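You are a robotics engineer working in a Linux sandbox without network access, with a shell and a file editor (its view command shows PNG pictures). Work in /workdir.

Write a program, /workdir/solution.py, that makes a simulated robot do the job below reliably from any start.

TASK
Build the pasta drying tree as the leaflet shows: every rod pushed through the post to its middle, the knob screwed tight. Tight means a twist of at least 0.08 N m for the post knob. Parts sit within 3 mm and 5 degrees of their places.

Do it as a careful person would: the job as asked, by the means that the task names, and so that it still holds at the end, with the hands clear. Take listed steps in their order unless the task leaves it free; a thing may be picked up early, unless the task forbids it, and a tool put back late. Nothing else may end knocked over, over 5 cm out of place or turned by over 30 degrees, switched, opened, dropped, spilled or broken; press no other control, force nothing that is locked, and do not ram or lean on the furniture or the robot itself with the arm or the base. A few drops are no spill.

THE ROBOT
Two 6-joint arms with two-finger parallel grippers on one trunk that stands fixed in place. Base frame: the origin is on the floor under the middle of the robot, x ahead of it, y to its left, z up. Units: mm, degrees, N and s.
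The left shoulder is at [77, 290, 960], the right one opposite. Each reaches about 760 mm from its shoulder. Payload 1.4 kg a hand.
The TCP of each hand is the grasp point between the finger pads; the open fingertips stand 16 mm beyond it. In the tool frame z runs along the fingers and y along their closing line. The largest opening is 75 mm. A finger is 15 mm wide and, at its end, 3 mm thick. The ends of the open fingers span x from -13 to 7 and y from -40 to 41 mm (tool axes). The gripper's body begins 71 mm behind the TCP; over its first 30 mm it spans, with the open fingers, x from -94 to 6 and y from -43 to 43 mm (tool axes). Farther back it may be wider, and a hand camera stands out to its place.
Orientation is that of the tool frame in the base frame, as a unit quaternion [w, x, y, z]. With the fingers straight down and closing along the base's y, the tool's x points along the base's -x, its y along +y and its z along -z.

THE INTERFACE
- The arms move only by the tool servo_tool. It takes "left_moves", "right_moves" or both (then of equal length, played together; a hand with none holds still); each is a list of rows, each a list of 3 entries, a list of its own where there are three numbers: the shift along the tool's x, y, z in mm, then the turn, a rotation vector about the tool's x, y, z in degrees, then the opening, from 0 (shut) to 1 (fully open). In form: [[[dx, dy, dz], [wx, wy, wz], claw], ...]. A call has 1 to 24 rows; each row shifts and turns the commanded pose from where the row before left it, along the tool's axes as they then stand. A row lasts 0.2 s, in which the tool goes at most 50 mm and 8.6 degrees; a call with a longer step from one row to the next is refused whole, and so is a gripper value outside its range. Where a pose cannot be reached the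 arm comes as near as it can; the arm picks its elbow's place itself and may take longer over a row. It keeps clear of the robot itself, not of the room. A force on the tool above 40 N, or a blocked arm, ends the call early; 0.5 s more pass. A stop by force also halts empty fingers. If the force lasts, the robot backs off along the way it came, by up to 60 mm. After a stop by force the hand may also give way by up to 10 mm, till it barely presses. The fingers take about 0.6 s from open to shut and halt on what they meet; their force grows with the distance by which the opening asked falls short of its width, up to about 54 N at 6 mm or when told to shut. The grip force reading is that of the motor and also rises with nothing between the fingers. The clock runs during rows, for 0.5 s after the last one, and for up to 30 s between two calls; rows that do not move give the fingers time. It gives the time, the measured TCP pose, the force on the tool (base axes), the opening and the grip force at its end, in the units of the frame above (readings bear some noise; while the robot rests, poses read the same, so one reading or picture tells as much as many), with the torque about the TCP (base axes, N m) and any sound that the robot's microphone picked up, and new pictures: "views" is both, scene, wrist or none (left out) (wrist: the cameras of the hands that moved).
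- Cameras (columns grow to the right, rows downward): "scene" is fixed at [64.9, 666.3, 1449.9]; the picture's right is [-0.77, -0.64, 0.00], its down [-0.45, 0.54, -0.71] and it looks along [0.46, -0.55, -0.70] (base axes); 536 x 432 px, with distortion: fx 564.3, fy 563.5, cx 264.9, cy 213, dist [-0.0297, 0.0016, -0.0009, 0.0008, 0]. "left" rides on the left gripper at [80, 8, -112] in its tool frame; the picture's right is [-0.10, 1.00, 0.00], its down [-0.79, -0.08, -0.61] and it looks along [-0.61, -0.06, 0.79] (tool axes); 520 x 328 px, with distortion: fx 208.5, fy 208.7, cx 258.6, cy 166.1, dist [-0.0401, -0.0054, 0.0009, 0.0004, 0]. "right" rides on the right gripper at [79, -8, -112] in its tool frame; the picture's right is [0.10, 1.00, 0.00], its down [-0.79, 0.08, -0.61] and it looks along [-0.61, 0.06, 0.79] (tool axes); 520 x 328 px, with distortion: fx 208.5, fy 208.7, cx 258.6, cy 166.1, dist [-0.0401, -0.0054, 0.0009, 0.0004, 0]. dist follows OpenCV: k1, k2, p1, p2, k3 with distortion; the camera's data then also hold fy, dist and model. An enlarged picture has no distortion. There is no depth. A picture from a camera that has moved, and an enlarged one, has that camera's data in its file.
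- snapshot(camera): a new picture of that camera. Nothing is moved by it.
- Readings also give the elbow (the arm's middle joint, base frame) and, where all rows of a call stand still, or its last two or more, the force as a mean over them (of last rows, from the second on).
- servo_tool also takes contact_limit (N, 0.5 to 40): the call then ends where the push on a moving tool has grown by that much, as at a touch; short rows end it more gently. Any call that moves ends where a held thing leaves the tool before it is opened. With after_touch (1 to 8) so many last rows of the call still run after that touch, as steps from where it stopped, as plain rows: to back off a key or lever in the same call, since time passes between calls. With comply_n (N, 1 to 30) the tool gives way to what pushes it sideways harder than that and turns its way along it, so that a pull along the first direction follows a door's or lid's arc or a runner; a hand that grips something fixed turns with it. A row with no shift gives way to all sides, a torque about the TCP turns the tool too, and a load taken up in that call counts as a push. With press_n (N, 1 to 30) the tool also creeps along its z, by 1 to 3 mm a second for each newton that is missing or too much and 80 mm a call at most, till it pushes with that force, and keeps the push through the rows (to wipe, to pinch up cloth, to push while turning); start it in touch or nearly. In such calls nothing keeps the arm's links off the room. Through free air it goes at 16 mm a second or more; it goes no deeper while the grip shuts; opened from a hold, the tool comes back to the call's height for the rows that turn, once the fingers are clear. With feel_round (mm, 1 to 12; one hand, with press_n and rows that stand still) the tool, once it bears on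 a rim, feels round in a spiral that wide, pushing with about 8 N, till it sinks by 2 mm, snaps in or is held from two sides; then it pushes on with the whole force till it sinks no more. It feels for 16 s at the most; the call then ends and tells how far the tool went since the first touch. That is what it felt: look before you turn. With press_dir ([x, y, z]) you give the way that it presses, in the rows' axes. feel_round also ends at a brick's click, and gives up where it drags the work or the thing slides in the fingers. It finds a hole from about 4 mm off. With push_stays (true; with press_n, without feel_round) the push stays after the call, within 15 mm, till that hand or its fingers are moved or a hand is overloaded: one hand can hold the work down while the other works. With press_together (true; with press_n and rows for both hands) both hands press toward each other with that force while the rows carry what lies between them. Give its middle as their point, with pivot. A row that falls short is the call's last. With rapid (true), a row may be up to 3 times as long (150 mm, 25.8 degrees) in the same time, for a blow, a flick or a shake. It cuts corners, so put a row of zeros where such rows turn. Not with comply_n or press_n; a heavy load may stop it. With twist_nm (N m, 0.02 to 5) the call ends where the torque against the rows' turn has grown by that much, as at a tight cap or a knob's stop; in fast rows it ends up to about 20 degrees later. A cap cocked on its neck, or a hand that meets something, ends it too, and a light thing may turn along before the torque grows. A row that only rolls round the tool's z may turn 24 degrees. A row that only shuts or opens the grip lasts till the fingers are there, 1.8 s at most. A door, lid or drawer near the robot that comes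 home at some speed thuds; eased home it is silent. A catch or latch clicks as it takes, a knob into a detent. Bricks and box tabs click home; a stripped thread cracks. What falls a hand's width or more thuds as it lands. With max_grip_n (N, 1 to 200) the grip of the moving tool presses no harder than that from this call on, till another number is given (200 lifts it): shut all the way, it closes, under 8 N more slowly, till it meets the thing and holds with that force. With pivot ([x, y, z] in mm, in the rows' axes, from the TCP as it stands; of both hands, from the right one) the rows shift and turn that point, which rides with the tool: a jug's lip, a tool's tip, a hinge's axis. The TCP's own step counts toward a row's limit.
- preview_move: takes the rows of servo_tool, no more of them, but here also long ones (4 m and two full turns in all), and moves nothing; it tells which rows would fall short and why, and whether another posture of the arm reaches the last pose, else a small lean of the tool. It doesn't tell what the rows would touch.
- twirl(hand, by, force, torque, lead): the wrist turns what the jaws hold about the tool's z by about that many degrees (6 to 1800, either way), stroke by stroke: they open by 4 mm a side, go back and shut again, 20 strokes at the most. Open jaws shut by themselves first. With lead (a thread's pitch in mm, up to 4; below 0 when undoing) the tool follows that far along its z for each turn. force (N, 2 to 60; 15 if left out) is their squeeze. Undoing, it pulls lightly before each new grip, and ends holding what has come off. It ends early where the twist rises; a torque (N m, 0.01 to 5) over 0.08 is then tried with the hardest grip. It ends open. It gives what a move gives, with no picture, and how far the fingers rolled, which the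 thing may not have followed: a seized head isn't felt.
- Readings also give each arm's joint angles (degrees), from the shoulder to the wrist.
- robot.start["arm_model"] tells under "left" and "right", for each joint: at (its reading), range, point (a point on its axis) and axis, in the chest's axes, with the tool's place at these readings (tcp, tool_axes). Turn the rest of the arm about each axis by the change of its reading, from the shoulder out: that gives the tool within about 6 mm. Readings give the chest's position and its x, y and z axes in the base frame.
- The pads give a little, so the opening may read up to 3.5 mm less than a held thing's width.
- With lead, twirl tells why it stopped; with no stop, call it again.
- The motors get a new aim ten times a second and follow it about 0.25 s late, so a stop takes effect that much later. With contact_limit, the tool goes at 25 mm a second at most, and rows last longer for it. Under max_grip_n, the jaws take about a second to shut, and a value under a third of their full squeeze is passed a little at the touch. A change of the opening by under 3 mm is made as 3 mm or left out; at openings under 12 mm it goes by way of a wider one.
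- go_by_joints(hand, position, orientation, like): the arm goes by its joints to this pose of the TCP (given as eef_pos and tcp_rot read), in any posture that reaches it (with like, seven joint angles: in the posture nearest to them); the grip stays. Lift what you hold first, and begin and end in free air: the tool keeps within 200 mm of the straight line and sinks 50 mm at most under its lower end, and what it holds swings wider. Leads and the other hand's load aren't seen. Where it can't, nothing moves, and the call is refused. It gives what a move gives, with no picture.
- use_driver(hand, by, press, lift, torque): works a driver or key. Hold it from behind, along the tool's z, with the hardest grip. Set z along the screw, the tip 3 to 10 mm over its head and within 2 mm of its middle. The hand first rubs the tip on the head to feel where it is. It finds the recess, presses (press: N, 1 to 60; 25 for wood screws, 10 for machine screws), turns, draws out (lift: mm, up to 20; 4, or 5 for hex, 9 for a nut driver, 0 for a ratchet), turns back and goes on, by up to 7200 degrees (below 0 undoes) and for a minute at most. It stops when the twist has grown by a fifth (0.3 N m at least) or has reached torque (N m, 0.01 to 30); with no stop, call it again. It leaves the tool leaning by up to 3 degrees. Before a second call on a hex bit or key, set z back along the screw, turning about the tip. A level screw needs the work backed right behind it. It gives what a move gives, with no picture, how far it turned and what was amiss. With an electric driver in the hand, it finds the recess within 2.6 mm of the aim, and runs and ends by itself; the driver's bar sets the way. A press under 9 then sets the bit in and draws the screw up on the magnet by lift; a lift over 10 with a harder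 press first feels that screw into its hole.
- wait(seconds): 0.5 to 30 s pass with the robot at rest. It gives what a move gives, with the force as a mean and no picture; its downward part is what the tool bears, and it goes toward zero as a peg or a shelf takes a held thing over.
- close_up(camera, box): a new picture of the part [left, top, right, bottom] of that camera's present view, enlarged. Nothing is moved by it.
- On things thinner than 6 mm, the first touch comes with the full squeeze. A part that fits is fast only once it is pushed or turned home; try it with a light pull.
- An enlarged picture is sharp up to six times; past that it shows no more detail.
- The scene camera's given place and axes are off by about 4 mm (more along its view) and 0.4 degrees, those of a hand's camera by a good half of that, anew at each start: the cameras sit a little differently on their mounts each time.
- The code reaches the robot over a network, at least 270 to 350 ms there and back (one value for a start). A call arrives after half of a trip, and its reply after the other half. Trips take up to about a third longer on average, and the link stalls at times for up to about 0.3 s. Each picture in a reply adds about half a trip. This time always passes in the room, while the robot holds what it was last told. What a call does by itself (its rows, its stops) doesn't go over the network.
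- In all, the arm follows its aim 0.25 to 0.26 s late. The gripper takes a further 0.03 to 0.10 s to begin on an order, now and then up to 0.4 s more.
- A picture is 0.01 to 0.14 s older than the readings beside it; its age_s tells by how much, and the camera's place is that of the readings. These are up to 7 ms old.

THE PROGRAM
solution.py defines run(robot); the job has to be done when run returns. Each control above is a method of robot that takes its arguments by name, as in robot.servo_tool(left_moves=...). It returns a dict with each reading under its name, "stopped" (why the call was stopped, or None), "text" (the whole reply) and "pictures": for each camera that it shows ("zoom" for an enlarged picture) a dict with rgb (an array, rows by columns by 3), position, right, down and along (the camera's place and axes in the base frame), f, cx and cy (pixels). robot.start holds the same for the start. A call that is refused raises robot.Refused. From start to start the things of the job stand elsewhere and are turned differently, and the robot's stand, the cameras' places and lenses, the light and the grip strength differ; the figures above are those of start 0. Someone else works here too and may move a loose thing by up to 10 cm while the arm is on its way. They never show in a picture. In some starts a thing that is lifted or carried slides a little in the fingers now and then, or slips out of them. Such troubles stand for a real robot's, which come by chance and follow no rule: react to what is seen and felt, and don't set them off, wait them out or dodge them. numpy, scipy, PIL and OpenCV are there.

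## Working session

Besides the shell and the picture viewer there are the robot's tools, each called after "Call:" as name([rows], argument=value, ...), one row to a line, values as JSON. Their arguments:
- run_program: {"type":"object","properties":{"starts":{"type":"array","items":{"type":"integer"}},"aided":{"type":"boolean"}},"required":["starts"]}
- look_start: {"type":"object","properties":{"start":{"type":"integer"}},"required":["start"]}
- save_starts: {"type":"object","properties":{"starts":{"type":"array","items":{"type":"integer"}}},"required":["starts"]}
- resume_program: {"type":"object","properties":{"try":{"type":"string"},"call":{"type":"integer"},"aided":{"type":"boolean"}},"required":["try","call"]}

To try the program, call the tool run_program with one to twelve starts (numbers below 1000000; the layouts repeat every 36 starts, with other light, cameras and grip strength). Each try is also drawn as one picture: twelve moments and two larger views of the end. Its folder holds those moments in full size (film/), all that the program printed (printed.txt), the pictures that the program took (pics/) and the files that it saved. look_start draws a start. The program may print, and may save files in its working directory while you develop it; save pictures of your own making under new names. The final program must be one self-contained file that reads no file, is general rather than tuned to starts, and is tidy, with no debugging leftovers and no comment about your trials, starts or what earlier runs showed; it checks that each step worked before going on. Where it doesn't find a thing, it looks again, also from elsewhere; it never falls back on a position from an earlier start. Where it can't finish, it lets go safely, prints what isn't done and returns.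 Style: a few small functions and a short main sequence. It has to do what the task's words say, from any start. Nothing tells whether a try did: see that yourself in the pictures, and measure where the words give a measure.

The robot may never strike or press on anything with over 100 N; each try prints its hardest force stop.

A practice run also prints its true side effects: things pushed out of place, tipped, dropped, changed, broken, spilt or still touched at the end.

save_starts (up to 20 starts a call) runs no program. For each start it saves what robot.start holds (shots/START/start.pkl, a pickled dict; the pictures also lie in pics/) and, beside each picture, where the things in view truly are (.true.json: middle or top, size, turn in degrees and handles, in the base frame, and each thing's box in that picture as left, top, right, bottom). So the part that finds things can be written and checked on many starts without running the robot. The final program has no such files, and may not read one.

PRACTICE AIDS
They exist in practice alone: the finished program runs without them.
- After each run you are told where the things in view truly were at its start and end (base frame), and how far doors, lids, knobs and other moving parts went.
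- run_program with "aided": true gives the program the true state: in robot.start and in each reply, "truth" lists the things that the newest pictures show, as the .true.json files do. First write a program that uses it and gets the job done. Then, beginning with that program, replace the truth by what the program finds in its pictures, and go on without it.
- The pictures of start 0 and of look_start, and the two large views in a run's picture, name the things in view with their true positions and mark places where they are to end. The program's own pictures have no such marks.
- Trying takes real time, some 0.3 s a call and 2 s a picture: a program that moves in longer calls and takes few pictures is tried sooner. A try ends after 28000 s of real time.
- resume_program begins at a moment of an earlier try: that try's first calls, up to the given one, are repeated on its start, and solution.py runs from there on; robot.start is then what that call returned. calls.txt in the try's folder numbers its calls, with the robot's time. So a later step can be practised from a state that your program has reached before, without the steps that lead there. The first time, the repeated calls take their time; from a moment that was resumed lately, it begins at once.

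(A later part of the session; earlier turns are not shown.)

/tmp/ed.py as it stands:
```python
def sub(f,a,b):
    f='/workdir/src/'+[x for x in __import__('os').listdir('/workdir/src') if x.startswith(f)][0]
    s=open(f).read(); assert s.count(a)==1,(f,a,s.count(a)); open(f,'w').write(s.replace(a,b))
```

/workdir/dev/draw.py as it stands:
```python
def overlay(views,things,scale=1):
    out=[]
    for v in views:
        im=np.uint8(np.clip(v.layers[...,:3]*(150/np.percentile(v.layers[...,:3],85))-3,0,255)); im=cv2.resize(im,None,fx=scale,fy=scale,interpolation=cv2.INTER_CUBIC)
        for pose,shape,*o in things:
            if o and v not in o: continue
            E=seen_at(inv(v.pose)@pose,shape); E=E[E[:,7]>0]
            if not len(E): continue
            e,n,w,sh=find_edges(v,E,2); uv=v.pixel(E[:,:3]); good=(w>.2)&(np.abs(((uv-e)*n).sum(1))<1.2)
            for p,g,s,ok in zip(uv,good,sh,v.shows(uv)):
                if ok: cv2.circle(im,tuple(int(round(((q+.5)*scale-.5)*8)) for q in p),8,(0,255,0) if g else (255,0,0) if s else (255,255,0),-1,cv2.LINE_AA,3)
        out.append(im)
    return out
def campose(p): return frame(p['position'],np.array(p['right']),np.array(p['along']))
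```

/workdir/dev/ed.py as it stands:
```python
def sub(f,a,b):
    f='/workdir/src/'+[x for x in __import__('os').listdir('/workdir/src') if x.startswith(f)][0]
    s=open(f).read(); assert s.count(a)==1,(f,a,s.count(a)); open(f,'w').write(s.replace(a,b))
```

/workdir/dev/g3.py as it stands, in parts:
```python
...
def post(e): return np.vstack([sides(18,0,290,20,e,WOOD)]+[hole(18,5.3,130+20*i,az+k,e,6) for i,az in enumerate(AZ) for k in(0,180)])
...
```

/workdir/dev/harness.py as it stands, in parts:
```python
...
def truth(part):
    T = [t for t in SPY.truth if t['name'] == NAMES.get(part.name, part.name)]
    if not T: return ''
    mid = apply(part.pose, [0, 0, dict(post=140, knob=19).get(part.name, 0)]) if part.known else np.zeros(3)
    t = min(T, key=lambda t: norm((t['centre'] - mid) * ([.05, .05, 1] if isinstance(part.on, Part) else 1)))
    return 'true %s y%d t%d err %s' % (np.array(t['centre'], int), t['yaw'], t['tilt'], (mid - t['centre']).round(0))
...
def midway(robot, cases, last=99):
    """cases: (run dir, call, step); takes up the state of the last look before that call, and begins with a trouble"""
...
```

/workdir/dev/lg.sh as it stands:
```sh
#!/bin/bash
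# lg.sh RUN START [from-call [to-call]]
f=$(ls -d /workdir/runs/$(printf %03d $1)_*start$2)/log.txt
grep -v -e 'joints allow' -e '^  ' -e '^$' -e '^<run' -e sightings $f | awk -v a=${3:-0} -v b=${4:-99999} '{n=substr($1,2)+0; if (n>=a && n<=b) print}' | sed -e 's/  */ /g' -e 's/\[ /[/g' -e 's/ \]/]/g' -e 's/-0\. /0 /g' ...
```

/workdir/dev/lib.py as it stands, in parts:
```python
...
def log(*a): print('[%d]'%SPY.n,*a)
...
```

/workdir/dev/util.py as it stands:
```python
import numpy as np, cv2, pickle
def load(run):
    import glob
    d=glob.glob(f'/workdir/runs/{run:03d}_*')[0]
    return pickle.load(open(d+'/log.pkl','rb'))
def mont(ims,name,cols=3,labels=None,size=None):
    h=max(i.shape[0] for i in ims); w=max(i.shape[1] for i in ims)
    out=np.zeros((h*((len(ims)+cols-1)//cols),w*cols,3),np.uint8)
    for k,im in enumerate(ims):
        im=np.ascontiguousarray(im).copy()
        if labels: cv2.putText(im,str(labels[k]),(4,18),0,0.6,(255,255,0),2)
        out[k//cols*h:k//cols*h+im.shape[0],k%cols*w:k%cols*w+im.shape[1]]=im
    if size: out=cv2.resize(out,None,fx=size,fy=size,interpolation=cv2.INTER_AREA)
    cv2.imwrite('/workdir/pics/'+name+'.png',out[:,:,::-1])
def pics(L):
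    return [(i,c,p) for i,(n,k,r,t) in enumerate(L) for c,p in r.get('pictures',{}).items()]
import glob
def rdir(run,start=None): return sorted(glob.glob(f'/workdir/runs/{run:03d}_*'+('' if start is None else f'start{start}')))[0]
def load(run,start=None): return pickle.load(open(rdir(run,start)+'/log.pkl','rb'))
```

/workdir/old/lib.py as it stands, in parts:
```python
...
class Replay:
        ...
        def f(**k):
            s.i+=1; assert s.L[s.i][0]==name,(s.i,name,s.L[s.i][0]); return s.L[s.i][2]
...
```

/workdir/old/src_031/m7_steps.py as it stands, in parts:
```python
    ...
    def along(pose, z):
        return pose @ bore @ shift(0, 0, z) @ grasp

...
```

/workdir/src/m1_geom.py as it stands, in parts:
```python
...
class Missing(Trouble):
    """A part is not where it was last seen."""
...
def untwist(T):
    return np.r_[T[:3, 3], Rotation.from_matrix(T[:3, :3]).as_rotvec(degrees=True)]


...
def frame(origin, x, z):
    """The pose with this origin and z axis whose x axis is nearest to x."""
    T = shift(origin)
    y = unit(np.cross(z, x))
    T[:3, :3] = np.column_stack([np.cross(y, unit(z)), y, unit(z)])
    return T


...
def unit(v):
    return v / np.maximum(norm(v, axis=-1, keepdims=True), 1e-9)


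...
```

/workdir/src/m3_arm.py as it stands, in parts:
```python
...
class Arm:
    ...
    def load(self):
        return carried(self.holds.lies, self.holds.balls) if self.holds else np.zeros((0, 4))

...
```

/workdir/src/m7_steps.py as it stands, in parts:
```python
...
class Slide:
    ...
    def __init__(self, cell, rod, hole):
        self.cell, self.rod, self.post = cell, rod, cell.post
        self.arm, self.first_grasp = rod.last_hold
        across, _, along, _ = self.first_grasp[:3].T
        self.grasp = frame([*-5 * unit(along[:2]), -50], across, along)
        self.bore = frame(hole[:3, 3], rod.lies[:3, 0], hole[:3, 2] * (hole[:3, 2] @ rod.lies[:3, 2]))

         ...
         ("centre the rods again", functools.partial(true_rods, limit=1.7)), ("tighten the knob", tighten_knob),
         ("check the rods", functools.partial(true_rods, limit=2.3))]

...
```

View /tmp/v.jpg

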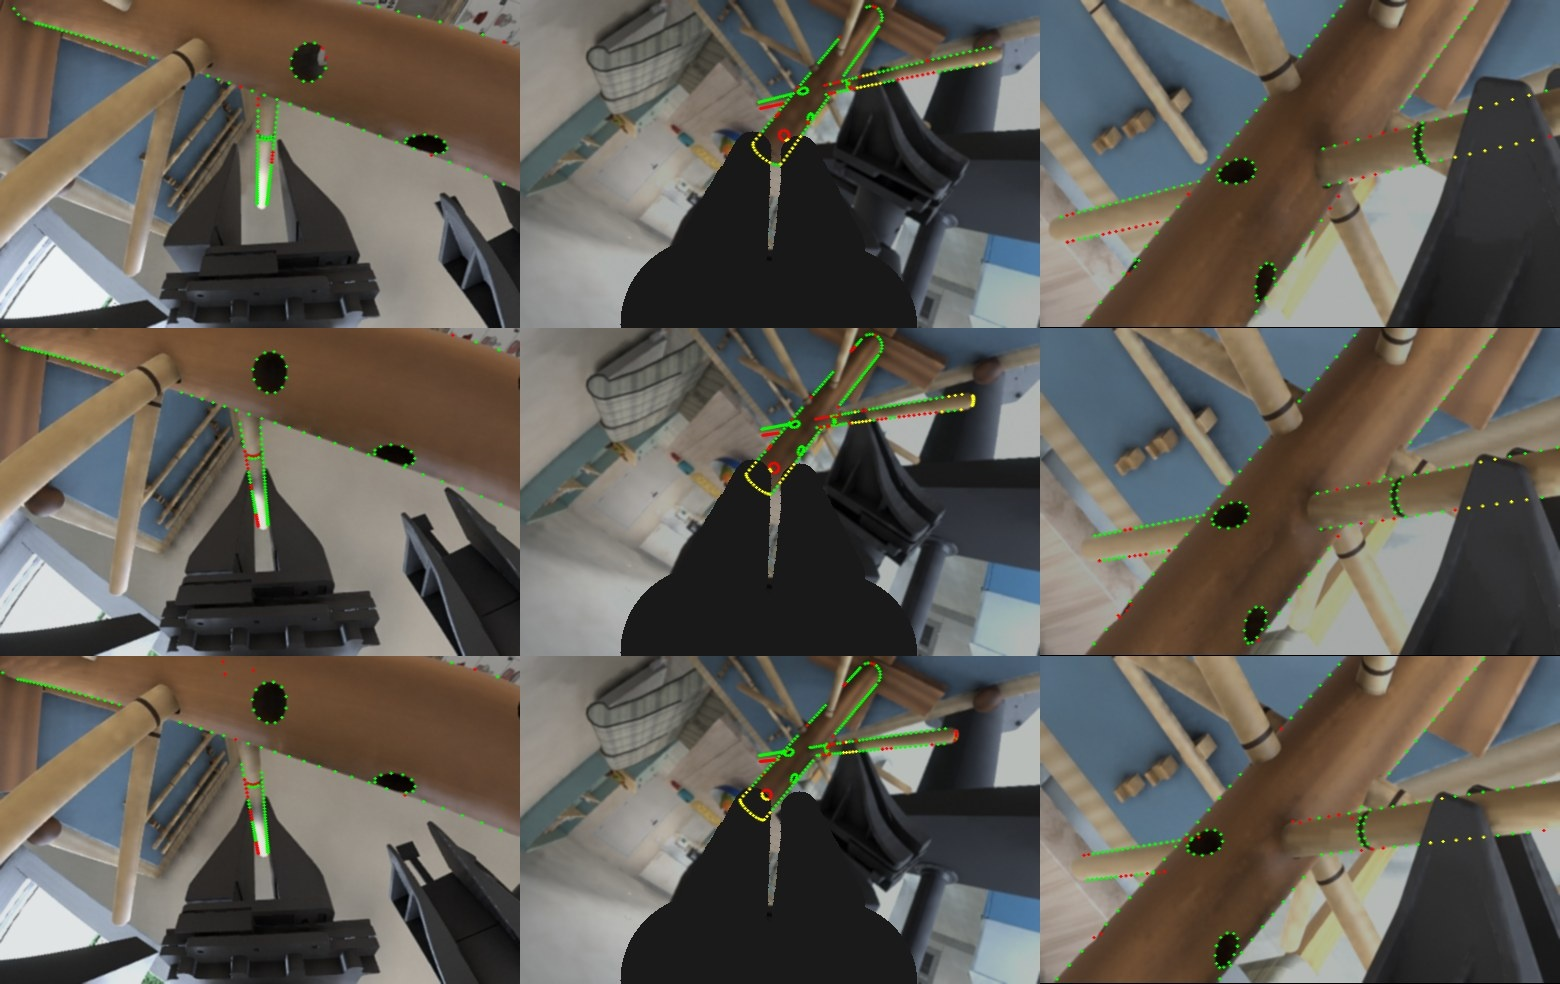

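```bash
cd /workdir; grep -n "^def frame" -A8 src/m1*.py | cut -d- -f2-; cat > /tmp/a.py <<'E'
exec(open('/workdir/dev/lib.py').read())
import re
rows=[]
for d in sorted(glob.glob('/workdir/runs/049*')+glob.glob('/workdir/runs/03[89]*')):
    if d.endswith('121'): continue
    L=open(d+'/log.txt').read()
    cks=sorted(int(f.split('ck_')[1][:-4]) for f in glob.glob(d+'/ck_*.pkl'))
    if 13 not in cks: continue
    n,_,state,_=pickle.load(open(d+'/ck_13.pkl','rb'))
    st={int(k):int(n) for n,k in re.findall(r'\[(\d+)\] === STEP (\d+)',L)}
    B=[int(n) for n in re.findall(r'\[(\d+)\] +bound',L)]
    for (lies,on,_,_),h in list(zip(state[1],state[2]['holds']))[4:12]:
        k=int(round((lies[2,3]-130)/20))+5
        rows.append((d[-3:],k-4,h[0][0],np.degrees(h[1][2,1]),np.degrees(np.arcsin(h[1][2,2])),sum(st[k]<b<st[k+1] for b in B)))
R=np.array([r[3:] for r in rows])
for lo,hi in ((0,.5),(.5,1),(1,1.5),(1.5,2.5),(2.5,4),(4,99)):
    m=(abs(R[:,0])>=lo)&(abs(R[:,0])<hi); print(lo,hi,m.sum(),R[m,2].mean().round(2),(R[m,2]>0).mean().round(2))
for r in sorted(rows,key=lambda r:-r[5])[:14]: print(r[:3],np.round(r[3:],1))
E
python3 /tmp/a.py
```

```text
68:def frame(origin, x, z):
    """The pose with this origin and z axis whose x axis is nearest to x."""
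    T = shift(origin)
    y = unit(np.cross(z, x))
    T[:3, :3] = np.column_stack([np.cross(y, unit(z)), y, unit(z)])
    return T


def lifted(pose, height):
0 0.5 235 0.07 0.04
0.5 1 15 0.07 0.07
1 1.5 4 1.0 0.25
1.5 2.5 0 nan nan
2.5 4 1 0.0 0.0
4 99 1 20.0 1.0
('112', 4, 'l') [  5.9 -19.   20. ]
('123', 8, 'r') [  0.1 -29.5   7. ]
('t14', 8, 'r') [-1.2 13.3  4. ]
('rt0', 8, 'r') [  0.1 -14.7   1. ]
('rt0', 7, 'l') [  0.5 -16.5   1. ]
('t11', 1, 'l') [0.3 0.1 1. ]
('t11', 4, 'l') [  0.2 -15.6   1. ]
('t13', 7, 'r') [-0.2 -0.1  1. ]
('t13', 1, 'l') [ 0.2 -0.   1. ]
('rt2', 8, 'r') [-0.2  0.1  1. ]
('rt6', 8, 'r') [-0.3 -0.3  1. ]
('t10', 5, 'r') [-0.1 14.7  1. ]
('rt5', 8, 'r') [  0.  -15.7   1. ]
('rt0', 1, 'r') [ -0.  -14.5   0. ]/tmp/a.py:17: RuntimeWarning: Mean of empty slice.
  m=(abs(R[:,0])>=lo)&(abs(R[:,0])<hi); print(lo,hi,m.sum(),R[m,2].mean().round(2),(R[m,2]>0).mean().round(2))
numpy/_core/_methods.py:144: RuntimeWarning: invalid value encountered in scalar divide
  ret = ret.dtype.type(ret / rcount)
```

```bash
cd /workdir; cat > /tmp/p.py <<'E'
exec(open('/workdir/dev/ed.py').read())
sub('m7','''        self.grasp = frame([*-5 * unit(along[:2]), -50], across, along)
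''','''        self.grasp = frame([*-5 * unit(along[:2]), -50], across[2] * Z, along)      # squarely across the rod
''')
sub('m7','limit=2.3','limit=2.2')
E
python3 /tmp/p.py; cat dev/x2.py dev/mk.sh; sed -n 120,140p dev/harness.py
```

```text
@guarded
def run(robot): midway(robot, CASES)
CASES = [('042_start73', 137, 3), ('042_start80', 238, 4), ('041_start48', 230, 4), ('042_start85', 307, 3), ('041_start54', 490, 6), ('041_start42', 634, 7), ('042_start84', 867, 10), ('041_start44', 1156, 14)]
#!/bin/bash
# mk.sh 'resume=..., last=...' [experiment.py] : sources + harness -> solution.py
cd /workdir; cat src/m*.py dev/draw.py dev/harness.py > solution.py
if [ -n "$2" ]; then cat dev/$2 >> solution.py; else printf '@guarded\ndef run(robot): go(robot, %s)\n' "$1" >> solution.py; fi
python3 -c "import ast;ast.parse(open('solution.py').read())" && wc -l solution.py
    for d, call, step in cases:
        f = open('/workdir/runs/%s/rec.pkl' % d, 'rb'); R = []
        with contextlib.suppress(EOFError):
            while True: R.append(pickle.load(f))
        r = [r for r in R if r[0] == 'call' and r[1] <= call and 'left_eef_pos' in r[4]][-1][4]
        if sum(norm(np.subtract(r[s + '_eef_pos'], robot.start[s + '_eef_pos'])) for s in ('left', 'right')) < 5: break
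    print('midway', d, call)
    first = [r for r in R if r[0] == 'start'][0][1]; state = [r for r in R if r[0] == 'observe' and r[1] <= call][-1][2]
    spy = Spy(robot, call); spy.__dict__.update(start=first, first=first); cell = Cell(spy); unsnap(cell, state); record('start', first)
    for a in cell.arms:
        a.base, a.way_out, a.trail = a.usual_base, None, []; a.take_reading(robot.start); a.rest(); a.confirm()
        a.opening = 0 if a.holds else a.width
        if a.holds and a.holds.taken is None: a.holds.taken = a.holds.lies
    held = [a.holds for a in cell.arms if a.holds and gripping(a)]
    once = [Missing(held[0]) if held else Trouble('resumed')]
    def again(cell):
        if once: raise once.pop()
        STEPS[step][1](cell)
    for k, (name, f) in list(enumerate(STEPS))[step:min(last, step + 1)]:
        log('=== STEP', k, name)
        if not attempt(cell, again if k == step else f): log('=== FAILED', name); print('FAILED', name); break
```

```bash
cd /workdir; cat > dev/x3.py <<'E'
_see_tree, _recover = see_tree, recover
COUNT = [0]
def recover(cell, trouble):
    global see_tree
    if COUNT[0]: return _recover(cell, trouble)
    COUNT[0] = 1
    def fail(*a, **k): raise Missing(cell.post)
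    see_tree = fail
    try: _recover(cell, Missing(cell.post))
    finally: see_tree = _see_tree
    log('tree', untwist(cell.post.pose), truth(cell.post))
@guarded
def run(robot): midway(robot, [('049_start121', 932, 11)])
E
bash dev/mk.sh '' x3.py
```

```text
2557 solution.py
```

Call:
resume_program(try="049_start121", call=932, aided=true)

```text
start 121: the program ran to its end; ended at 1834 s after 145 calls; force stops 0; side effects: none; picture: runs/050_start121/film.png
truly, at the start (base frame, mm): lower foot middle [363.0, 0.0, 764.0], turned -97.0 degrees; cross foot middle [445.0, 174.0, 764.0], turned 170.0 degrees; drilled post middle [612.0, -9.0, 774.0], turned -137.0 degrees; drying rod middle [475.0, 342.0, 765.0], turned 0.0 degrees; drying rod middle [475.0, 302.0, 765.0], turned 0.0 degrees; drying rod middle [474.0, 262.0, 765.0], turned 0.0 degrees; drying rod middle [473.0, -208.0, 765.0], turned 0.0 degrees; drying rod middle [473.0, -248.0, 765.0], turned 0.0 degrees; drying rod middle [473.0, -288.0, 765.0], turned 0.0 degrees; drying rod middle [473.0, -328.0, 765.0], turned 0.0 degrees; drying rod middle [472.0, -368.0, 765.0], turned 0.0 degrees; post knob middle [545.0, -46.0, 771.0], turned 30.0 degrees; dowel board middle [474.0, -13.0, 757.0], turned -90.0 degrees
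truly, at the end (base frame, mm): lower foot middle [411.0, 7.0, 764.0], turned -157.0 degrees; cross foot middle [411.0, 7.0, 764.0], turned 114.0 degrees; drilled post middle [411.0, 7.0, 916.0], turned -157.0 degrees; drying rod middle [412.0, 5.0, 1025.0], turned -89.0 degrees; drying rod middle [411.0, 7.0, 965.0], turned -22.0 degrees; drying rod middle [474.0, 262.0, 765.0], turned 0.0 degrees; drying rod middle [412.0, 8.0, 905.0], turned 23.0 degrees; drying rod middle [411.0, 6.0, 985.0], turned 45.0 degrees; drying rod middle [412.0, 7.0, 925.0], turned -67.0 degrees; drying rod middle [413.0, 10.0, 945.0], turned 68.0 degrees; drying rod middle [410.0, 7.0, 1005.0], turned -44.0 degrees; post knob middle [524.0, -143.0, 771.0], turned 70.0 degrees
midway 049_start121 932
the rod is not where it was
```

```bash
cd /workdir; bash dev/lg.sh 50 121 | grep -vE "by readings|true \[|obs " | cut -c1-170 | head -50
```

```text
[934] === STEP 11 fit rod 7
[934] TROUBLE the rod is not where it was again:2539
[936] candidates pair of feet 2 [(39, 417, 6), (39, 417, 6), (38, 417, 6), (38, 417, 5)]
[936] look closely pair of feet [417.1 6.3 764.9 1.5 -1.6 23.2] 0.4
[960] candidates pair of feet 3 [(59, 414, 6), (59, 414, 6), (58, 414, 6), (58, 414, 6)]
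[960] choose [(11, 0)]
[960] fetch rod left 11.5 [-7.7 -0.8 79.4 153.9 -0.1 90.9]
[974] joint [-49.2 3.8 59.2 -2.5 1.5 -0.2] [0.7 -1.5 -0.2]
[981] joint [0.4 0.6 -4.6 -2.6 1.7 -0.1] [1 -2.2 -0.4]
[985] joint [-0.3 -0.3 5.9 -2.7 1.6 0] [0.9 -3.4 -0.4]
[989] joint [0.1 0.6 20.6 -2 1.2 0.4] [0.9 -2.8 0.5]
[993] joint [0.1 1 38.7 -0.9 0.7 0.6] [1 -2.7 0.5]
[995] fingers left 28 27.7
[998] offset -116.5 +- 0.35 lean -0.0 true -117.0
[1002] offset -116.8 +- 0.37 lean -0.0 true -117.0
[1006] fingers left 0 9.0
[1010] offset -82.1 +- 0.72 lean 0.5 true -90.8
[1014] offset -41.8 +- 0.58 lean 0.8 true -50.5
[1018] offset -11.2 +- 0.37 lean 0.9 true -19.5
[1022] offset -1.5 +- 0.40 lean 0.8 true -10.8
[1026] offset 6.0 +- 0.41 lean -0.1 true 3.6
[1027] fingers left 28 27.9
[1030] offset 5.1 +- 0.26 lean -0.0 true 5.0
[1034] offset 5.0 +- 0.25 lean -0.0 true 5.0
[1038] fingers left 0 9.5
[1042] offset 3.9 +- 0.56 lean -0.0 true 10.9
[1046] offset 2.6 +- 0.53 lean -0.2 true 11.7
[1050] offset 1.5 +- 0.52 lean -0.2 true 9.3
[1054] offset -1.1 +- 0.40 lean 0.0 true 4.7
[1055] fingers left 28 28.4
[1058] offset -1.4 +- 0.22 lean 0.0 true -2.0
```

```bash
cd /workdir; bash dev/mk.sh ''; cp -r src old/src_051
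```

```text
2546 solution.py
```

Call:
run_program(starts=[145,147,148,150,151,152,153,156,157,159,160,162], aided=true)

```text
start 145: the program ran to its end; ended at 2582 s after 1553 calls; force stops 0; side effects: none; picture: runs/051_start145/film.png
truly, at the start (base frame, mm): lower foot middle [264.0, 90.0, 764.0], turned -134.0 degrees; cross foot middle [307.0, 219.0, 764.0], turned -1.0 degrees; drilled post middle [472.0, 16.0, 774.0], turned -138.0 degrees; drying rod middle [340.0, 368.0, 765.0], turned -1.0 degrees; drying rod middle [339.0, 328.0, 765.0], turned -1.0 degrees; drying rod middle [338.0, 288.0, 765.0], turned -1.0 degrees; drying rod middle [330.0, -181.0, 765.0], turned -1.0 degrees; drying rod middle [330.0, -221.0, 765.0], turned -1.0 degrees; drying rod middle [329.0, -261.0, 765.0], turned -1.0 degrees; drying rod middle [328.0, -301.0, 765.0], turned -1.0 degrees; drying rod middle [328.0, -341.0, 765.0], turned -1.0 degrees; post knob middle [304.0, -117.0, 771.0], turned -118.0 degrees; dowel board middle [334.0, 14.0, 757.0], turned -91.0 degrees; drying tree leaflet middle [687.0, 146.0, 873.0], turned -91.0 degrees
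truly, at the end (base frame, mm): lower foot middle [317.0, 3.0, 764.0], turned -116.0 degrees; cross foot middle [317.0, 3.0, 764.0], turned -26.0 degrees; drilled post middle [317.0, 3.0, 916.0], turned -117.0 degrees; drying rod middle [316.0, 3.0, 1045.0], turned 41.0 degrees; drying rod middle [318.0, 3.0, 1005.0], turned -5.0 degrees; drying rod middle [318.0, 3.0, 965.0], turned 19.0 degrees; drying rod middle [317.0, 3.0, 905.0], turned -117.0 degrees; drying rod middle [317.0, 3.0, 925.0], turned -27.0 degrees; drying rod middle [317.0, 4.0, 945.0], turned -72.0 degrees; drying rod middle [317.0, 2.0, 985.0], turned -94.0 degrees; drying rod middle [318.0, 2.0, 1025.0], turned -49.0 degrees; post knob middle [317.0, 3.0, 1085.0], turned -26.0 degrees; dowel board middle [334.0, 14.0, 757.0], turned -91.0 degrees

start 147: the program ran to its end; ended at 3148 s after 1992 calls; force stops 0; side effects: none; picture: runs/051_start147/film.png
truly, at the start (base frame, mm): lower foot middle [467.0, 57.0, 764.0], turned 47.0 degrees; cross foot middle [491.0, 278.0, 764.0], turned 0.0 degrees; drilled post middle [659.0, 78.0, 774.0], turned -137.0 degrees; drying rod middle [521.0, 428.0, 765.0], turned 0.0 degrees; drying rod middle [521.0, 388.0, 765.0], turned 0.0 degrees; drying rod middle [521.0, 348.0, 765.0], turned 0.0 degrees; drying rod middle [521.0, -122.0, 765.0], turned 0.0 degrees; drying rod middle [521.0, -162.0, 765.0], turned 0.0 degrees; drying rod middle [521.0, -202.0, 765.0], turned 0.0 degrees; drying rod middle [521.0, -242.0, 765.0], turned 0.0 degrees; drying rod middle [521.0, -282.0, 765.0], turned 0.0 degrees; post knob middle [550.0, -81.0, 771.0], turned 53.0 degrees; dowel board middle [521.0, 73.0, 757.0], turned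 -90.0 degrees
truly, at the end (base frame, mm): lower foot middle [451.0, 49.0, 764.0], turned 78.0 degrees; cross foot middle [451.0, 49.0, 764.0], turned -12.0 degrees; drilled post middle [451.0, 49.0, 916.0], turned -104.0 degrees; drying rod middle [451.0, 49.0, 1005.0], turned 8.0 degrees; drying rod middle [450.0, 47.0, 1045.0], turned 53.0 degrees; drying rod middle [452.0, 49.0, 965.0], turned 30.0 degrees; drying rod middle [451.0, 48.0, 905.0], turned 75.0 degrees; drying rod middle [450.0, 49.0, 925.0], turned -15.0 degrees; drying rod middle [451.0, 49.0, 945.0], turned -59.0 degrees; drying rod middle [451.0, 49.0, 985.0], turned -81.0 degrees; drying rod middle [452.0, 48.0, 1025.0], turned -36.0 degrees; post knob middle [451.0, 49.0, 1086.0], turned -86.0 degrees; dowel board middle [521.0, 73.0, 757.0], turned -90.0 degrees
  return _methods._mean(a, axis=axis, dtype=dtype,
  ret = ret.dtype.type(ret / rcount)
cannot convert float NaN to integer
cannot convert float NaN to integer
cannot convert float NaN to integer
cannot convert float NaN to integer
cannot convert float NaN to integer
cannot convert float NaN to integer
cannot convert float NaN to integer
cannot convert float NaN to integer
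cannot convert float NaN to integer
cannot convert float NaN to integer
cannot convert float NaN to integer
cannot convert float NaN to integer
cannot convert float NaN to integer
cannot convert float NaN to integer
cannot convert float NaN to integer
cannot convert float NaN to integer
FAILED centre the rods again

start 148: the program ran to its end; ended at 3002 s after 1984 calls; force stops 0; side effects: none; picture: runs/051_start148/film.png
truly, at the start (base frame, mm): lower foot middle [532.0, -47.0, 764.0], turned 106.0 degrees; cross foot middle [458.0, 103.0, 764.0], turned -178.0 degrees; drilled post middle [622.0, -14.0, 774.0], turned -138.0 degrees; drying rod middle [486.0, 337.0, 765.0], turned 0.0 degrees; drying rod middle [485.0, 297.0, 765.0], turned 0.0 degrees; drying rod middle [485.0, 257.0, 765.0], turned 0.0 degrees; drying rod middle [483.0, -213.0, 765.0], turned 0.0 degrees; drying rod middle [483.0, -253.0, 765.0], turned 0.0 degrees; drying rod middle [483.0, -293.0, 765.0], turned 0.0 degrees; drying rod middle [482.0, -333.0, 765.0], turned 0.0 degrees; drying rod middle [482.0, -373.0, 765.0], turned 0.0 degrees; post knob middle [301.0, -122.0, 759.0], turned -26.0 degrees; dowel board middle [484.0, -18.0, 757.0], turned -90.0 degrees
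truly, at the end (base frame, mm): lower foot middle [408.0, 5.0, 764.0], turned 77.0 degrees; cross foot middle [408.0, 5.0, 764.0], turned 167.0 degrees; drilled post middle [408.0, 5.0, 916.0], turned -104.0 degrees; drying rod middle [408.0, 5.0, 1045.0], turned 53.0 degrees; drying rod middle [408.0, 6.0, 1005.0], turned 8.0 degrees; drying rod middle [408.0, 6.0, 925.0], turned -14.0 degrees; drying rod middle [408.0, 6.0, 905.0], turned -104.0 degrees; drying rod middle [408.0, 5.0, 945.0], turned -59.0 degrees; drying rod middle [409.0, 6.0, 965.0], turned 30.0 degrees; drying rod middle [408.0, 7.0, 985.0], turned -82.0 degrees; drying rod middle [407.0, 7.0, 1025.0], turned -37.0 degrees; post knob middle [408.0, 5.0, 1086.0], turned 177.0 degrees
  return _methods._mean(a, axis=axis, dtype=dtype,
  ret = ret.dtype.type(ret / rcount)
cannot convert float NaN to integer
cannot convert float NaN to integer
cannot convert float NaN to integer
cannot convert float NaN to integer
cannot convert float NaN to integer
cannot convert float NaN to integer
cannot convert float NaN to integer
cannot convert float NaN to integer
cannot convert float NaN to integer
cannot convert float NaN to integer
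cannot convert float NaN to integer
cannot convert float NaN to integer
cannot convert float NaN to integer
cannot convert float NaN to integer
cannot convert float NaN to integer
cannot convert float NaN to integer
FAILED centre the rods again

start 150: the program ran to its end; ended at 2532 s after 1579 calls; force stops 0; side effects: none; picture: runs/051_start150/film.png
truly, at the start (base frame, mm): lower foot middle [339.0, 22.0, 764.0], turned -26.0 degrees; cross foot middle [358.0, 216.0, 764.0], turned 0.0 degrees; drilled post middle [527.0, 16.0, 774.0], turned -137.0 degrees; drying rod middle [388.0, 366.0, 765.0], turned 0.0 degrees; drying rod middle [388.0, 326.0, 765.0], turned 0.0 degrees; drying rod middle [388.0, 286.0, 765.0], turned 0.0 degrees; drying rod middle [390.0, -184.0, 765.0], turned 0.0 degrees; drying rod middle [390.0, -224.0, 765.0], turned 0.0 degrees; drying rod middle [390.0, -264.0, 765.0], turned 0.0 degrees; drying rod middle [390.0, -304.0, 765.0], turned 0.0 degrees; drying rod middle [390.0, -344.0, 765.0], turned 0.0 degrees; post knob middle [444.0, -119.0, 771.0], turned -154.0 degrees; dowel board middle [389.0, 11.0, 757.0], turned -90.0 degrees; drying tree leaflet middle [721.0, 164.0, 873.0], turned -89.0 degrees
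truly, at the end (base frame, mm): lower foot middle [380.0, -6.0, 764.0], turned 116.0 degrees; cross foot middle [380.0, -6.0, 764.0], turned 27.0 degrees; drilled post middle [380.0, -6.0, 916.0], turned -65.0 degrees; drying rod middle [380.0, -6.0, 965.0], turned 69.0 degrees; drying rod middle [380.0, -6.0, 1005.0], turned 48.0 degrees; drying rod middle [380.0, -6.0, 925.0], turned 26.0 degrees; drying rod middle [380.0, -6.0, 905.0], turned -66.0 degrees; drying rod middle [381.0, -7.0, 945.0], turned -20.0 degrees; drying rod middle [381.0, -7.0, 985.0], turned -42.0 degrees; drying rod middle [380.0, -6.0, 1025.0], turned 3.0 degrees; drying rod middle [380.0, -7.0, 1045.0], turned -88.0 degrees; post knob middle [380.0, -6.0, 1085.0], turned 30.0 degrees; dowel board middle [389.0, 11.0, 757.0], turned -90.0 degrees

start 151: the program ran to its end; ended at 2929 s after 1789 calls; force stops 0; side effects: none; picture: runs/051_start151/film.png
truly, at the start (base frame, mm): lower foot middle [343.0, -114.0, 764.0], turned -90.0 degrees; cross foot middle [343.0, 91.0, 764.0], turned 0.0 degrees; drilled post middle [511.0, -109.0, 774.0], turned -137.0 degrees; drying rod middle [374.0, 241.0, 765.0], turned 0.0 degrees; drying rod middle [374.0, 201.0, 765.0], turned 0.0 degrees; drying rod middle [374.0, 161.0, 765.0], turned 0.0 degrees; drying rod middle [372.0, -309.0, 765.0], turned 0.0 degrees; drying rod middle [372.0, -349.0, 765.0], turned 0.0 degrees; drying rod middle [372.0, -389.0, 765.0], turned 0.0 degrees; drying rod middle [372.0, -429.0, 765.0], turned 0.0 degrees; drying rod middle [372.0, -469.0, 765.0], turned 0.0 degrees; post knob middle [420.0, -145.0, 771.0], turned 65.0 degrees; dowel board middle [373.0, -114.0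, 757.0], turned -90.0 degrees; drying tree leaflet middle [678.0, 73.0, 873.0], turned -88.0 degrees
truly, at the end (base frame, mm): lower foot middle [367.0, 15.0, 764.0], turned 149.0 degrees; cross foot middle [367.0, 15.0, 764.0], turned -121.0 degrees; drilled post middle [367.0, 15.0, 916.0], turned -32.0 degrees; drying rod middle [365.0, 15.0, 985.0], turned -9.0 degrees; drying rod middle [366.0, 14.0, 945.0], turned 14.0 degrees; drying rod middle [367.0, 15.0, 905.0], turned -33.0 degrees; drying rod middle [367.0, 15.0, 925.0], turned -122.0 degrees; drying rod middle [366.0, 16.0, 965.0], turned -78.0 degrees; drying rod middle [367.0, 16.0, 1005.0], turned -100.0 degrees; drying rod middle [367.0, 15.0, 1025.0], turned -144.0 degrees; drying rod middle [367.0, 14.0, 1045.0], turned -55.0 degrees; post knob middle [367.0, 15.0, 1085.0], turned 0.0 degrees; dowel board middle [373.0, -114.0, 757.0], turned -90.0 degrees

start 152: the program ran to its end; ended at 2706 s after 1664 calls; force stops 0; side effects: none; picture: runs/051_start152/film.png
truly, at the start (base frame, mm): lower foot middle [442.0, 53.0, 764.0], turned 167.0 degrees; cross foot middle [479.0, 181.0, 764.0], turned -180.0 degrees; drilled post middle [624.0, -18.0, 774.0], turned -137.0 degrees; drying rod middle [488.0, 332.0, 765.0], turned 0.0 degrees; drying rod middle [488.0, 292.0, 765.0], turned 0.0 degrees; drying rod middle [487.0, 252.0, 765.0], turned 0.0 degrees; drying rod middle [485.0, -218.0, 765.0], turned 0.0 degrees; drying rod middle [485.0, -258.0, 765.0], turned 0.0 degrees; drying rod middle [485.0, -298.0, 765.0], turned 0.0 degrees; drying rod middle [484.0, -338.0, 765.0], turned 0.0 degrees; drying rod middle [484.0, -378.0, 765.0], turned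 0.0 degrees; post knob middle [526.0, -68.0, 771.0], turned -68.0 degrees; orange middle [181.0, 678.0, 832.0], turned -86.0 degrees; mandarin middle [239.0, 729.0, 878.0], turned 160.0 degrees; apple middle [174.0, 724.0, 891.0], turned -2.0 degrees; apple middle [248.0, 704.0, 827.0], turned -160.0 degrees
truly, at the end (base frame, mm): lower foot middle [402.0, 3.0, 764.0], turned 172.0 degrees; cross foot middle [402.0, 3.0, 764.0], turned 82.0 degrees; drilled post middle [402.0, 3.0, 916.0], turned -9.0 degrees; drying rod middle [402.0, 4.0, 985.0], turned 13.0 degrees; drying rod middle [403.0, 4.0, 945.0], turned -145.0 degrees; drying rod middle [403.0, 3.0, 905.0], turned -11.0 degrees; drying rod middle [402.0, 2.0, 925.0], turned 80.0 degrees; drying rod middle [402.0, 3.0, 1005.0], turned -76.0 degrees; drying rod middle [402.0, 4.0, 965.0], turned -54.0 degrees; drying rod middle [403.0, 4.0, 1025.0], turned -121.0 degrees; drying rod middle [403.0, 3.0, 1045.0], turned -32.0 degrees; post knob middle [402.0, 3.0, 1085.0], turned -80.0 degrees

start 153: the program ran to its end; ended at 3369 s after 2081 calls; force stops 0; side effects: none; picture: runs/051_start153/film.png
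truly, at the start (base frame, mm): lower foot middle [426.0, -57.0, 764.0], turned -69.0 degrees; cross foot middle [400.0, 125.0, 764.0], turned 164.0 degrees; drilled post middle [568.0, -12.0, 774.0], turned -138.0 degrees; drying rod middle [438.0, 341.0, 765.0], turned -1.0 degrees; drying rod middle [437.0, 301.0, 765.0], turned -1.0 degrees; drying rod middle [436.0, 261.0, 765.0], turned -1.0 degrees; drying rod middle [425.0, -209.0, 765.0], turned -1.0 degrees; drying rod middle [425.0, -249.0, 765.0], turned -1.0 degrees; drying rod middle [424.0, -289.0, 765.0], turned -1.0 degrees; drying rod middle [423.0, -329.0, 765.0], turned -1.0 degrees; drying rod middle [422.0, -369.0, 765.0], turned -1.0 degrees; post knob middle [315.0, -118.0, 771.0], turned -18.0 degrees; dowel board middle [430.0, -14.0, 757.0], turned -91.0 degrees; apple middle [198.0, 704.0, 827.0], turned -160.0 degrees; fruit bowl middle [150.0, 739.0, 817.0], turned 180.0 degrees
truly, at the end (base frame, mm): lower foot middle [402.0, -1.0, 764.0], turned -68.0 degrees; cross foot middle [402.0, -1.0, 764.0], turned -157.0 degrees; drilled post middle [402.0, -1.0, 916.0], turned -69.0 degrees; drying rod middle [402.0, 0.0, 965.0], turned 66.0 degrees; drying rod middle [403.0, 0.0, 1005.0], turned 43.0 degrees; drying rod middle [402.0, -1.0, 925.0], turned 21.0 degrees; drying rod middle [402.0, -1.0, 905.0], turned -68.0 degrees; drying rod middle [402.0, -1.0, 945.0], turned -24.0 degrees; drying rod middle [402.0, -2.0, 985.0], turned -46.0 degrees; drying rod middle [402.0, -1.0, 1025.0], turned -2.0 degrees; drying rod middle [401.0, -1.0, 1045.0], turned -91.0 degrees; post knob middle [402.0, -1.0, 1085.0], turned 157.0 degrees; dowel board middle [430.0, -14.0, 757.0],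 turned -91.0 degrees
  return _methods._mean(a, axis=axis, dtype=dtype,
  ret = ret.dtype.type(ret / rcount)
cannot convert float NaN to integer
cannot convert float NaN to integer
cannot convert float NaN to integer
cannot convert float NaN to integer
cannot convert float NaN to integer
cannot convert float NaN to integer
cannot convert float NaN to integer
cannot convert float NaN to integer
cannot convert float NaN to integer
cannot convert float NaN to integer
cannot convert float NaN to integer
cannot convert float NaN to integer
cannot convert float NaN to integer
cannot convert float NaN to integer

start 156: the program ran to its end; ended at 2448 s after 1509 calls; force stops 0; side effects: none; picture: runs/051_start156/film.png
truly, at the start (base frame, mm): lower foot middle [366.0, 8.0, 764.0], turned -37.0 degrees; cross foot middle [352.0, 193.0, 764.0], turned -1.0 degrees; drilled post middle [518.0, -9.0, 774.0], turned -138.0 degrees; drying rod middle [383.0, 343.0, 765.0], turned -1.0 degrees; drying rod middle [383.0, 303.0, 765.0], turned -1.0 degrees; drying rod middle [383.0, 263.0, 765.0], turned -1.0 degrees; drying rod middle [378.0, -207.0, 765.0], turned -1.0 degrees; drying rod middle [378.0, -247.0, 765.0], turned -1.0 degrees; drying rod middle [377.0, -287.0, 765.0], turned -1.0 degrees; drying rod middle [377.0, -327.0, 765.0], turned -1.0 degrees; drying rod middle [377.0, -367.0, 765.0], turned -1.0 degrees; post knob middle [396.0, -136.0, 771.0], turned -8.0 degrees; dowel board middle [380.0, -12.0, 757.0], turned -91.0 degrees
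truly, at the end (base frame, mm): lower foot middle [370.0, -8.0, 764.0], turned -63.0 degrees; cross foot middle [370.0, -8.0, 764.0], turned 28.0 degrees; drilled post middle [370.0, -8.0, 916.0], turned -64.0 degrees; drying rod middle [370.0, -7.0, 965.0], turned 71.0 degrees; drying rod middle [370.0, -8.0, 1005.0], turned 48.0 degrees; drying rod middle [370.0, -7.0, 925.0], turned 25.0 degrees; drying rod middle [370.0, -7.0, 905.0], turned -63.0 degrees; drying rod middle [369.0, -7.0, 945.0], turned -20.0 degrees; drying rod middle [369.0, -7.0, 1045.0], turned -86.0 degrees; drying rod middle [370.0, -8.0, 985.0], turned -41.0 degrees; drying rod middle [369.0, -8.0, 1025.0], turned 4.0 degrees; post knob middle [370.0, -8.0, 1085.0], turned -153.0 degrees; dowel board middle [380.0, -12.0, 757.0], turned -91.0 degrees; orange middle [81.0, 678.0, 832.0], turned -86.0 degrees

start 157: the program ran to its end; ended at 4246 s after 2532 calls; force stops 0; side effects: none; picture: runs/051_start157/film.png
truly, at the start (base frame, mm): lower foot middle [363.0, 0.0, 764.0], turned -97.0 degrees; cross foot middle [445.0, 174.0, 764.0], turned 170.0 degrees; drilled post middle [612.0, -9.0, 774.0], turned -137.0 degrees; drying rod middle [475.0, 342.0, 765.0], turned 0.0 degrees; drying rod middle [475.0, 302.0, 765.0], turned 0.0 degrees; drying rod middle [474.0, 262.0, 765.0], turned 0.0 degrees; drying rod middle [473.0, -208.0, 765.0], turned 0.0 degrees; drying rod middle [473.0, -248.0, 765.0], turned 0.0 degrees; drying rod middle [473.0, -288.0, 765.0], turned 0.0 degrees; drying rod middle [473.0, -328.0, 765.0], turned 0.0 degrees; drying rod middle [472.0, -368.0, 765.0], turned 0.0 degrees; post knob middle [545.0, -46.0, 771.0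], turned 30.0 degrees; dowel board middle [474.0, -13.0, 757.0], turned -90.0 degrees
truly, at the end (base frame, mm): lower foot middle [408.0, 4.0, 764.0], turned -163.0 degrees; cross foot middle [408.0, 4.0, 764.0], turned 107.0 degrees; drilled post middle [408.0, 4.0, 916.0], turned -164.0 degrees; drying rod middle [414.0, 49.0, 1025.0], turned -98.0 degrees; drying rod middle [408.0, 3.0, 965.0], turned -29.0 degrees; drying rod middle [409.0, 3.0, 1045.0], turned -7.0 degrees; drying rod middle [407.0, 4.0, 905.0], turned 16.0 degrees; drying rod middle [407.0, 5.0, 925.0], turned -74.0 degrees; drying rod middle [408.0, 3.0, 1005.0], turned -51.0 degrees; drying rod middle [408.0, 3.0, 945.0], turned 61.0 degrees; drying rod middle [409.0, 4.0, 985.0], turned 38.0 degrees; post knob middle [408.0, 4.0, 1086.0], turned -37.0 degrees; orange middle [181.0, 678.0, 832.0], turned -86.0 degrees; apple middle [248.0, 704.0, 827.0], turned -160.0 degrees
the rod is not where it was
  return _methods._mean(a, axis=axis, dtype=dtype,
  ret = ret.dtype.type(ret / rcount)
cannot convert float NaN to integer
cannot convert float NaN to integer
the rod is not where it was
cannot convert float NaN to integer
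the rod is not where it was
the rods do not stay at their middles
cannot convert float NaN to integer
cannot convert float NaN to integer
cannot convert float NaN to integer
cannot convert float NaN to integer
cannot convert float NaN to integer
cannot convert float NaN to integer
cannot convert float NaN to integer
cannot convert float NaN to integer
cannot convert float NaN to integer
cannot convert float NaN to integer
cannot convert float NaN to integer
cannot convert float NaN to integer
cannot convert float NaN to integer
cannot convert float NaN to integer
cannot convert float NaN to integer
FAILED centre the rods again

start 159: the program ran to its end; ended at 4360 s after 1888 calls; force stops 0; side effects: none; picture: runs/051_start159/film.png
truly, at the start (base frame, mm): lower foot middle [481.0, -51.0, 764.0], turned 113.0 degrees; cross foot middle [551.0, 428.0, 760.0], turned -179.0 degrees; drilled post middle [667.0, 22.0, 774.0], turned -136.0 degrees; drying rod middle [523.0, 369.0, 765.0], turned 1.0 degrees; drying rod middle [524.0, 329.0, 765.0], turned 1.0 degrees; drying rod middle [524.0, 289.0, 765.0], turned 1.0 degrees; drying rod middle [532.0, -181.0, 765.0], turned 1.0 degrees; drying rod middle [533.0, -221.0, 765.0], turned 1.0 degrees; drying rod middle [534.0, -261.0, 765.0], turned 1.0 degrees; drying rod middle [534.0, -301.0, 765.0], turned 1.0 degrees; drying rod middle [535.0, -341.0, 765.0], turned 1.0 degrees; post knob middle [363.0, -79.0, 771.0], turned -138.0 degrees; orange middle [231.0, 728.0, 832.0], turned -86.0 degrees; apple middle [224.0, 774.0, 891.0], turned -2.0 degrees; mandarin middle [289.0, 779.0, 878.0], turned 160.0 degrees; apple middle [298.0, 754.0, 827.0], turned -160.0 degrees
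truly, at the end (base frame, mm): lower foot middle [459.0, 1.0, 764.0], turned -168.0 degrees; cross foot middle [599.0, 465.0, 752.0], turned 173.0 degrees; drilled post middle [667.0, 22.0, 774.0], turned -136.0 degrees; drying rod middle [524.0, 379.0, 762.0], turned -4.0 degrees; drying rod middle [524.0, 329.0, 765.0], turned 1.0 degrees; drying rod middle [524.0, 289.0, 765.0], turned 1.0 degrees; drying rod middle [532.0, -181.0, 765.0], turned 1.0 degrees; drying rod middle [533.0, -221.0, 765.0], turned 1.0 degrees; drying rod middle [534.0, -261.0, 765.0], turned 1.0 degrees; drying rod middle [534.0, -301.0, 765.0], turned 1.0 degrees; drying rod middle [535.0, -341.0, 765.0], turned 1.0 degrees; post knob middle [526.0, 199.0, 771.0], turned 163.0 degrees
the left arm was stopped: stopped in row 5 (left hand): the held thing left the tool; the commanded pose is now the measured one
the cross foot cannot be moved
the cross foot cannot be moved
the cross foot cannot be moved
the cross foot was not found
the cross foot cannot be moved
the cross foot was not found
the cross foot cannot be moved
the cross foot cannot be moved
the cross foot cannot be moved
the cross foot cannot be moved
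the cross foot cannot be moved
the cross foot cannot be moved
the cross foot cannot be moved
the cross foot cannot be moved
the cross foot cannot be moved
FAILED mount the cross foot

start 160: the program ran to its end; ended at 4017 s after 2594 calls; force stops 0; side effects: none; picture: runs/051_start160/film.png
truly, at the start (base frame, mm): lower foot middle [361.0, -51.0, 764.0], turned -95.0 degrees; cross foot middle [293.0, 124.0, 764.0], turned 1.0 degrees; drilled post middle [464.0, -73.0, 774.0], turned -136.0 degrees; drying rod middle [320.0, 274.0, 765.0], turned 1.0 degrees; drying rod middle [321.0, 234.0, 765.0], turned 1.0 degrees; drying rod middle [322.0, 194.0, 765.0], turned 1.0 degrees; drying rod middle [330.0, -276.0, 765.0], turned 1.0 degrees; drying rod middle [331.0, -316.0, 765.0], turned 1.0 degrees; drying rod middle [331.0, -356.0, 765.0], turned 1.0 degrees; drying rod middle [332.0, -396.0, 765.0], turned 1.0 degrees; drying rod middle [333.0, -436.0, 765.0], turned 1.0 degrees; post knob middle [179.0, -132.0, 771.0], turned 119.0 degrees; dowel board middle [326.0, -81.0, 757.0], turned -89.0 degrees; drying tree leaflet middle [658.0, 85.0, 873.0], turned -82.0 degrees
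truly, at the end (base frame, mm): lower foot middle [298.0, 3.0, 764.0], turned 118.0 degrees; cross foot middle [298.0, 3.0, 764.0], turned 28.0 degrees; drilled post middle [298.0, 3.0, 916.0], turned 117.0 degrees; drying rod middle [299.0, 2.0, 985.0], turned -42.0 degrees; drying rod middle [299.0, 3.0, 945.0], turned -20.0 degrees; drying rod middle [298.0, 3.0, 905.0], turned -65.0 degrees; drying rod middle [298.0, 3.0, 925.0], turned -155.0 degrees; drying rod middle [298.0, 3.0, 965.0], turned -110.0 degrees; drying rod middle [299.0, 4.0, 1005.0], turned -132.0 degrees; drying rod middle [298.0, 3.0, 1025.0], turned -177.0 degrees; drying rod middle [298.0, 2.0, 1045.0], turned -86.0 degrees; post knob middle [298.0, 3.0, 1085.0], turned -30.0 degrees; dowel board middle [326.0, -81.0, 757.0], turned -89.0 degrees
the cross foot is not where it was
the right arm was stopped: it is far from its aim
the knob does not get tight

start 162: the program ran to its end; ended at 2276 s after 1526 calls; force stops 0; side effects: none; picture: runs/051_start162/film.png
truly, at the start (base frame, mm): lower foot middle [391.0, -27.0, 764.0], turned 62.0 degrees; cross foot middle [444.0, 210.0, 764.0], turned 1.0 degrees; drilled post middle [616.0, 14.0, 774.0], turned -136.0 degrees; drying rod middle [470.0, 361.0, 765.0], turned 1.0 degrees; drying rod middle [471.0, 321.0, 765.0], turned 1.0 degrees; drying rod middle [472.0, 281.0, 765.0], turned 1.0 degrees; drying rod middle [483.0, -189.0, 765.0], turned 1.0 degrees; drying rod middle [484.0, -229.0, 765.0], turned 1.0 degrees; drying rod middle [485.0, -269.0, 765.0], turned 1.0 degrees; drying rod middle [486.0, -309.0, 765.0], turned 1.0 degrees; drying rod middle [486.0, -349.0, 765.0], turned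 1.0 degrees; post knob middle [558.0, -88.0, 771.0], turned 101.0 degrees; dowel board middle [478.0, 6.0, 757.0], turned -89.0 degrees
truly, at the end (base frame, mm): lower foot middle [401.0, 0.0, 764.0], turned 117.0 degrees; cross foot middle [401.0, 0.0, 764.0], turned 27.0 degrees; drilled post middle [401.0, 0.0, 916.0], turned -65.0 degrees; drying rod middle [401.0, 0.0, 1005.0], turned 48.0 degrees; drying rod middle [401.0, 0.0, 965.0], turned -110.0 degrees; drying rod middle [401.0, -1.0, 925.0], turned 25.0 degrees; drying rod middle [401.0, 0.0, 905.0], turned -63.0 degrees; drying rod middle [400.0, 0.0, 945.0], turned -20.0 degrees; drying rod middle [400.0, 0.0, 985.0], turned -41.0 degrees; drying rod middle [402.0, 0.0, 1025.0], turned 3.0 degrees; drying rod middle [401.0, 1.0, 1045.0], turned -86.0 degrees; post knob middle [401.0, 0.0, 1085.0], turned 28.0 degrees; orange middle [181.0, 678.0, 832.0], turned -86.0 degrees; apple middle [248.0, 704.0, 827.0], turned -160.0 degrees; apple middle [174.0, 724.0, 891.0], turned -2.0 degrees; mandarin middle [239.0, 729.0, 878.0], turned 160.0 degrees
```

```bash
cd /workdir; for s in 147 148 153 157 159 160; do echo == $s; grep -E "TROUBLE" runs/051_start$s/log.txt | cut -c1-200 | awk '{k=$0; sub(/^\[[0-9]+\]/,"",k); if(k!=p) print; p=k}' | head -12; done
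```

```text
== 147
[1451] TROUBLE cannot convert float NaN to integer true_rods:2179 trim_rod:2159 observe:2469 observe:1341 fit_state:1311 __init__:463 linearise:487 find_edges:422
== 148
[1421] TROUBLE cannot convert float NaN to integer true_rods:2179 trim_rod:2159 observe:2469 observe:1341 fit_state:1311 __init__:463 linearise:487 find_edges:422
== 153
[1431] TROUBLE cannot convert float NaN to integer true_rods:2179 trim_rod:2159 observe:2469 observe:1341 fit_state:1311 __init__:463 linearise:487 find_edges:422
== 157
[250] TROUBLE the rod is not where it was fit_rod:2089 thread_rod:1986 see:1722 observe:2469 observe:1357
[258] TROUBLE cannot convert float NaN to integer recover:2348 see_swung:1644 observe:2469 observe:1341 fit_state:1311 __init__:463 linearise:487 find_edges:422
[271] TROUBLE cannot convert float NaN to integer fit_rod:2089 thread_rod:1986 see:1722 observe:2469 observe:1348 fit_state:1311 __init__:463 linearise:487 find_edges:422
[284] TROUBLE the rod is not where it was fit_rod:2089 thread_rod:1986 see:1722 observe:2469 observe:1357
[292] TROUBLE cannot convert float NaN to integer recover:2348 see_swung:1644 observe:2469 observe:1341 fit_state:1311 __init__:463 linearise:487 find_edges:422
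[305] TROUBLE the rod is not where it was fit_rod:2089 thread_rod:1986 see:1722 observe:2469 observe:1357
[1985] TROUBLE the rods do not stay at their middles true_rods:2180
[2032] TROUBLE cannot convert float NaN to integer true_rods:2179 trim_rod:2159 observe:2469 observe:1341 fit_state:1311 __init__:463 linearise:487 find_edges:422
== 159
[135] TROUBLE the left arm was stopped: stopped in row 5 (left hand): the held thing left the tool; the commanded pose is now the measured one mount_cross_foot:1837 slot_in:1774 travel:979 sweep:785 p
[154] TROUBLE the cross foot cannot be moved mount_cross_foot:1837 slot_in:1772 fetch:1689 make_way:1594 set_aside:1572
[604] TROUBLE the cross foot was not found recover:2351 find:1218
[706] TROUBLE the cross foot cannot be moved mount_cross_foot:1837 slot_in:1772 fetch:1689 make_way:1594 set_aside:1572
[921] TROUBLE the cross foot was not found recover:2351 find:1218
[1022] TROUBLE the cross foot cannot be moved mount_cross_foot:1837 slot_in:1772 fetch:1689 make_way:1594 set_aside:1572
== 160
[121] TROUBLE the cross foot is not where it was mount_cross_foot:1837 slot_in:1772 fetch:1686 pick:1510 observe:2469 observe:1357
[1167] TROUBLE the right arm was stopped: it is far from its aim run_knob_down:2269 set_knob:2193 fetch:1689 make_way:1594 set_aside:1574 pick:1520 glide:760 play:720 confirm:734 halt:728
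[2118] TROUBLE the knob does not get tight tighten_knob:2292
```

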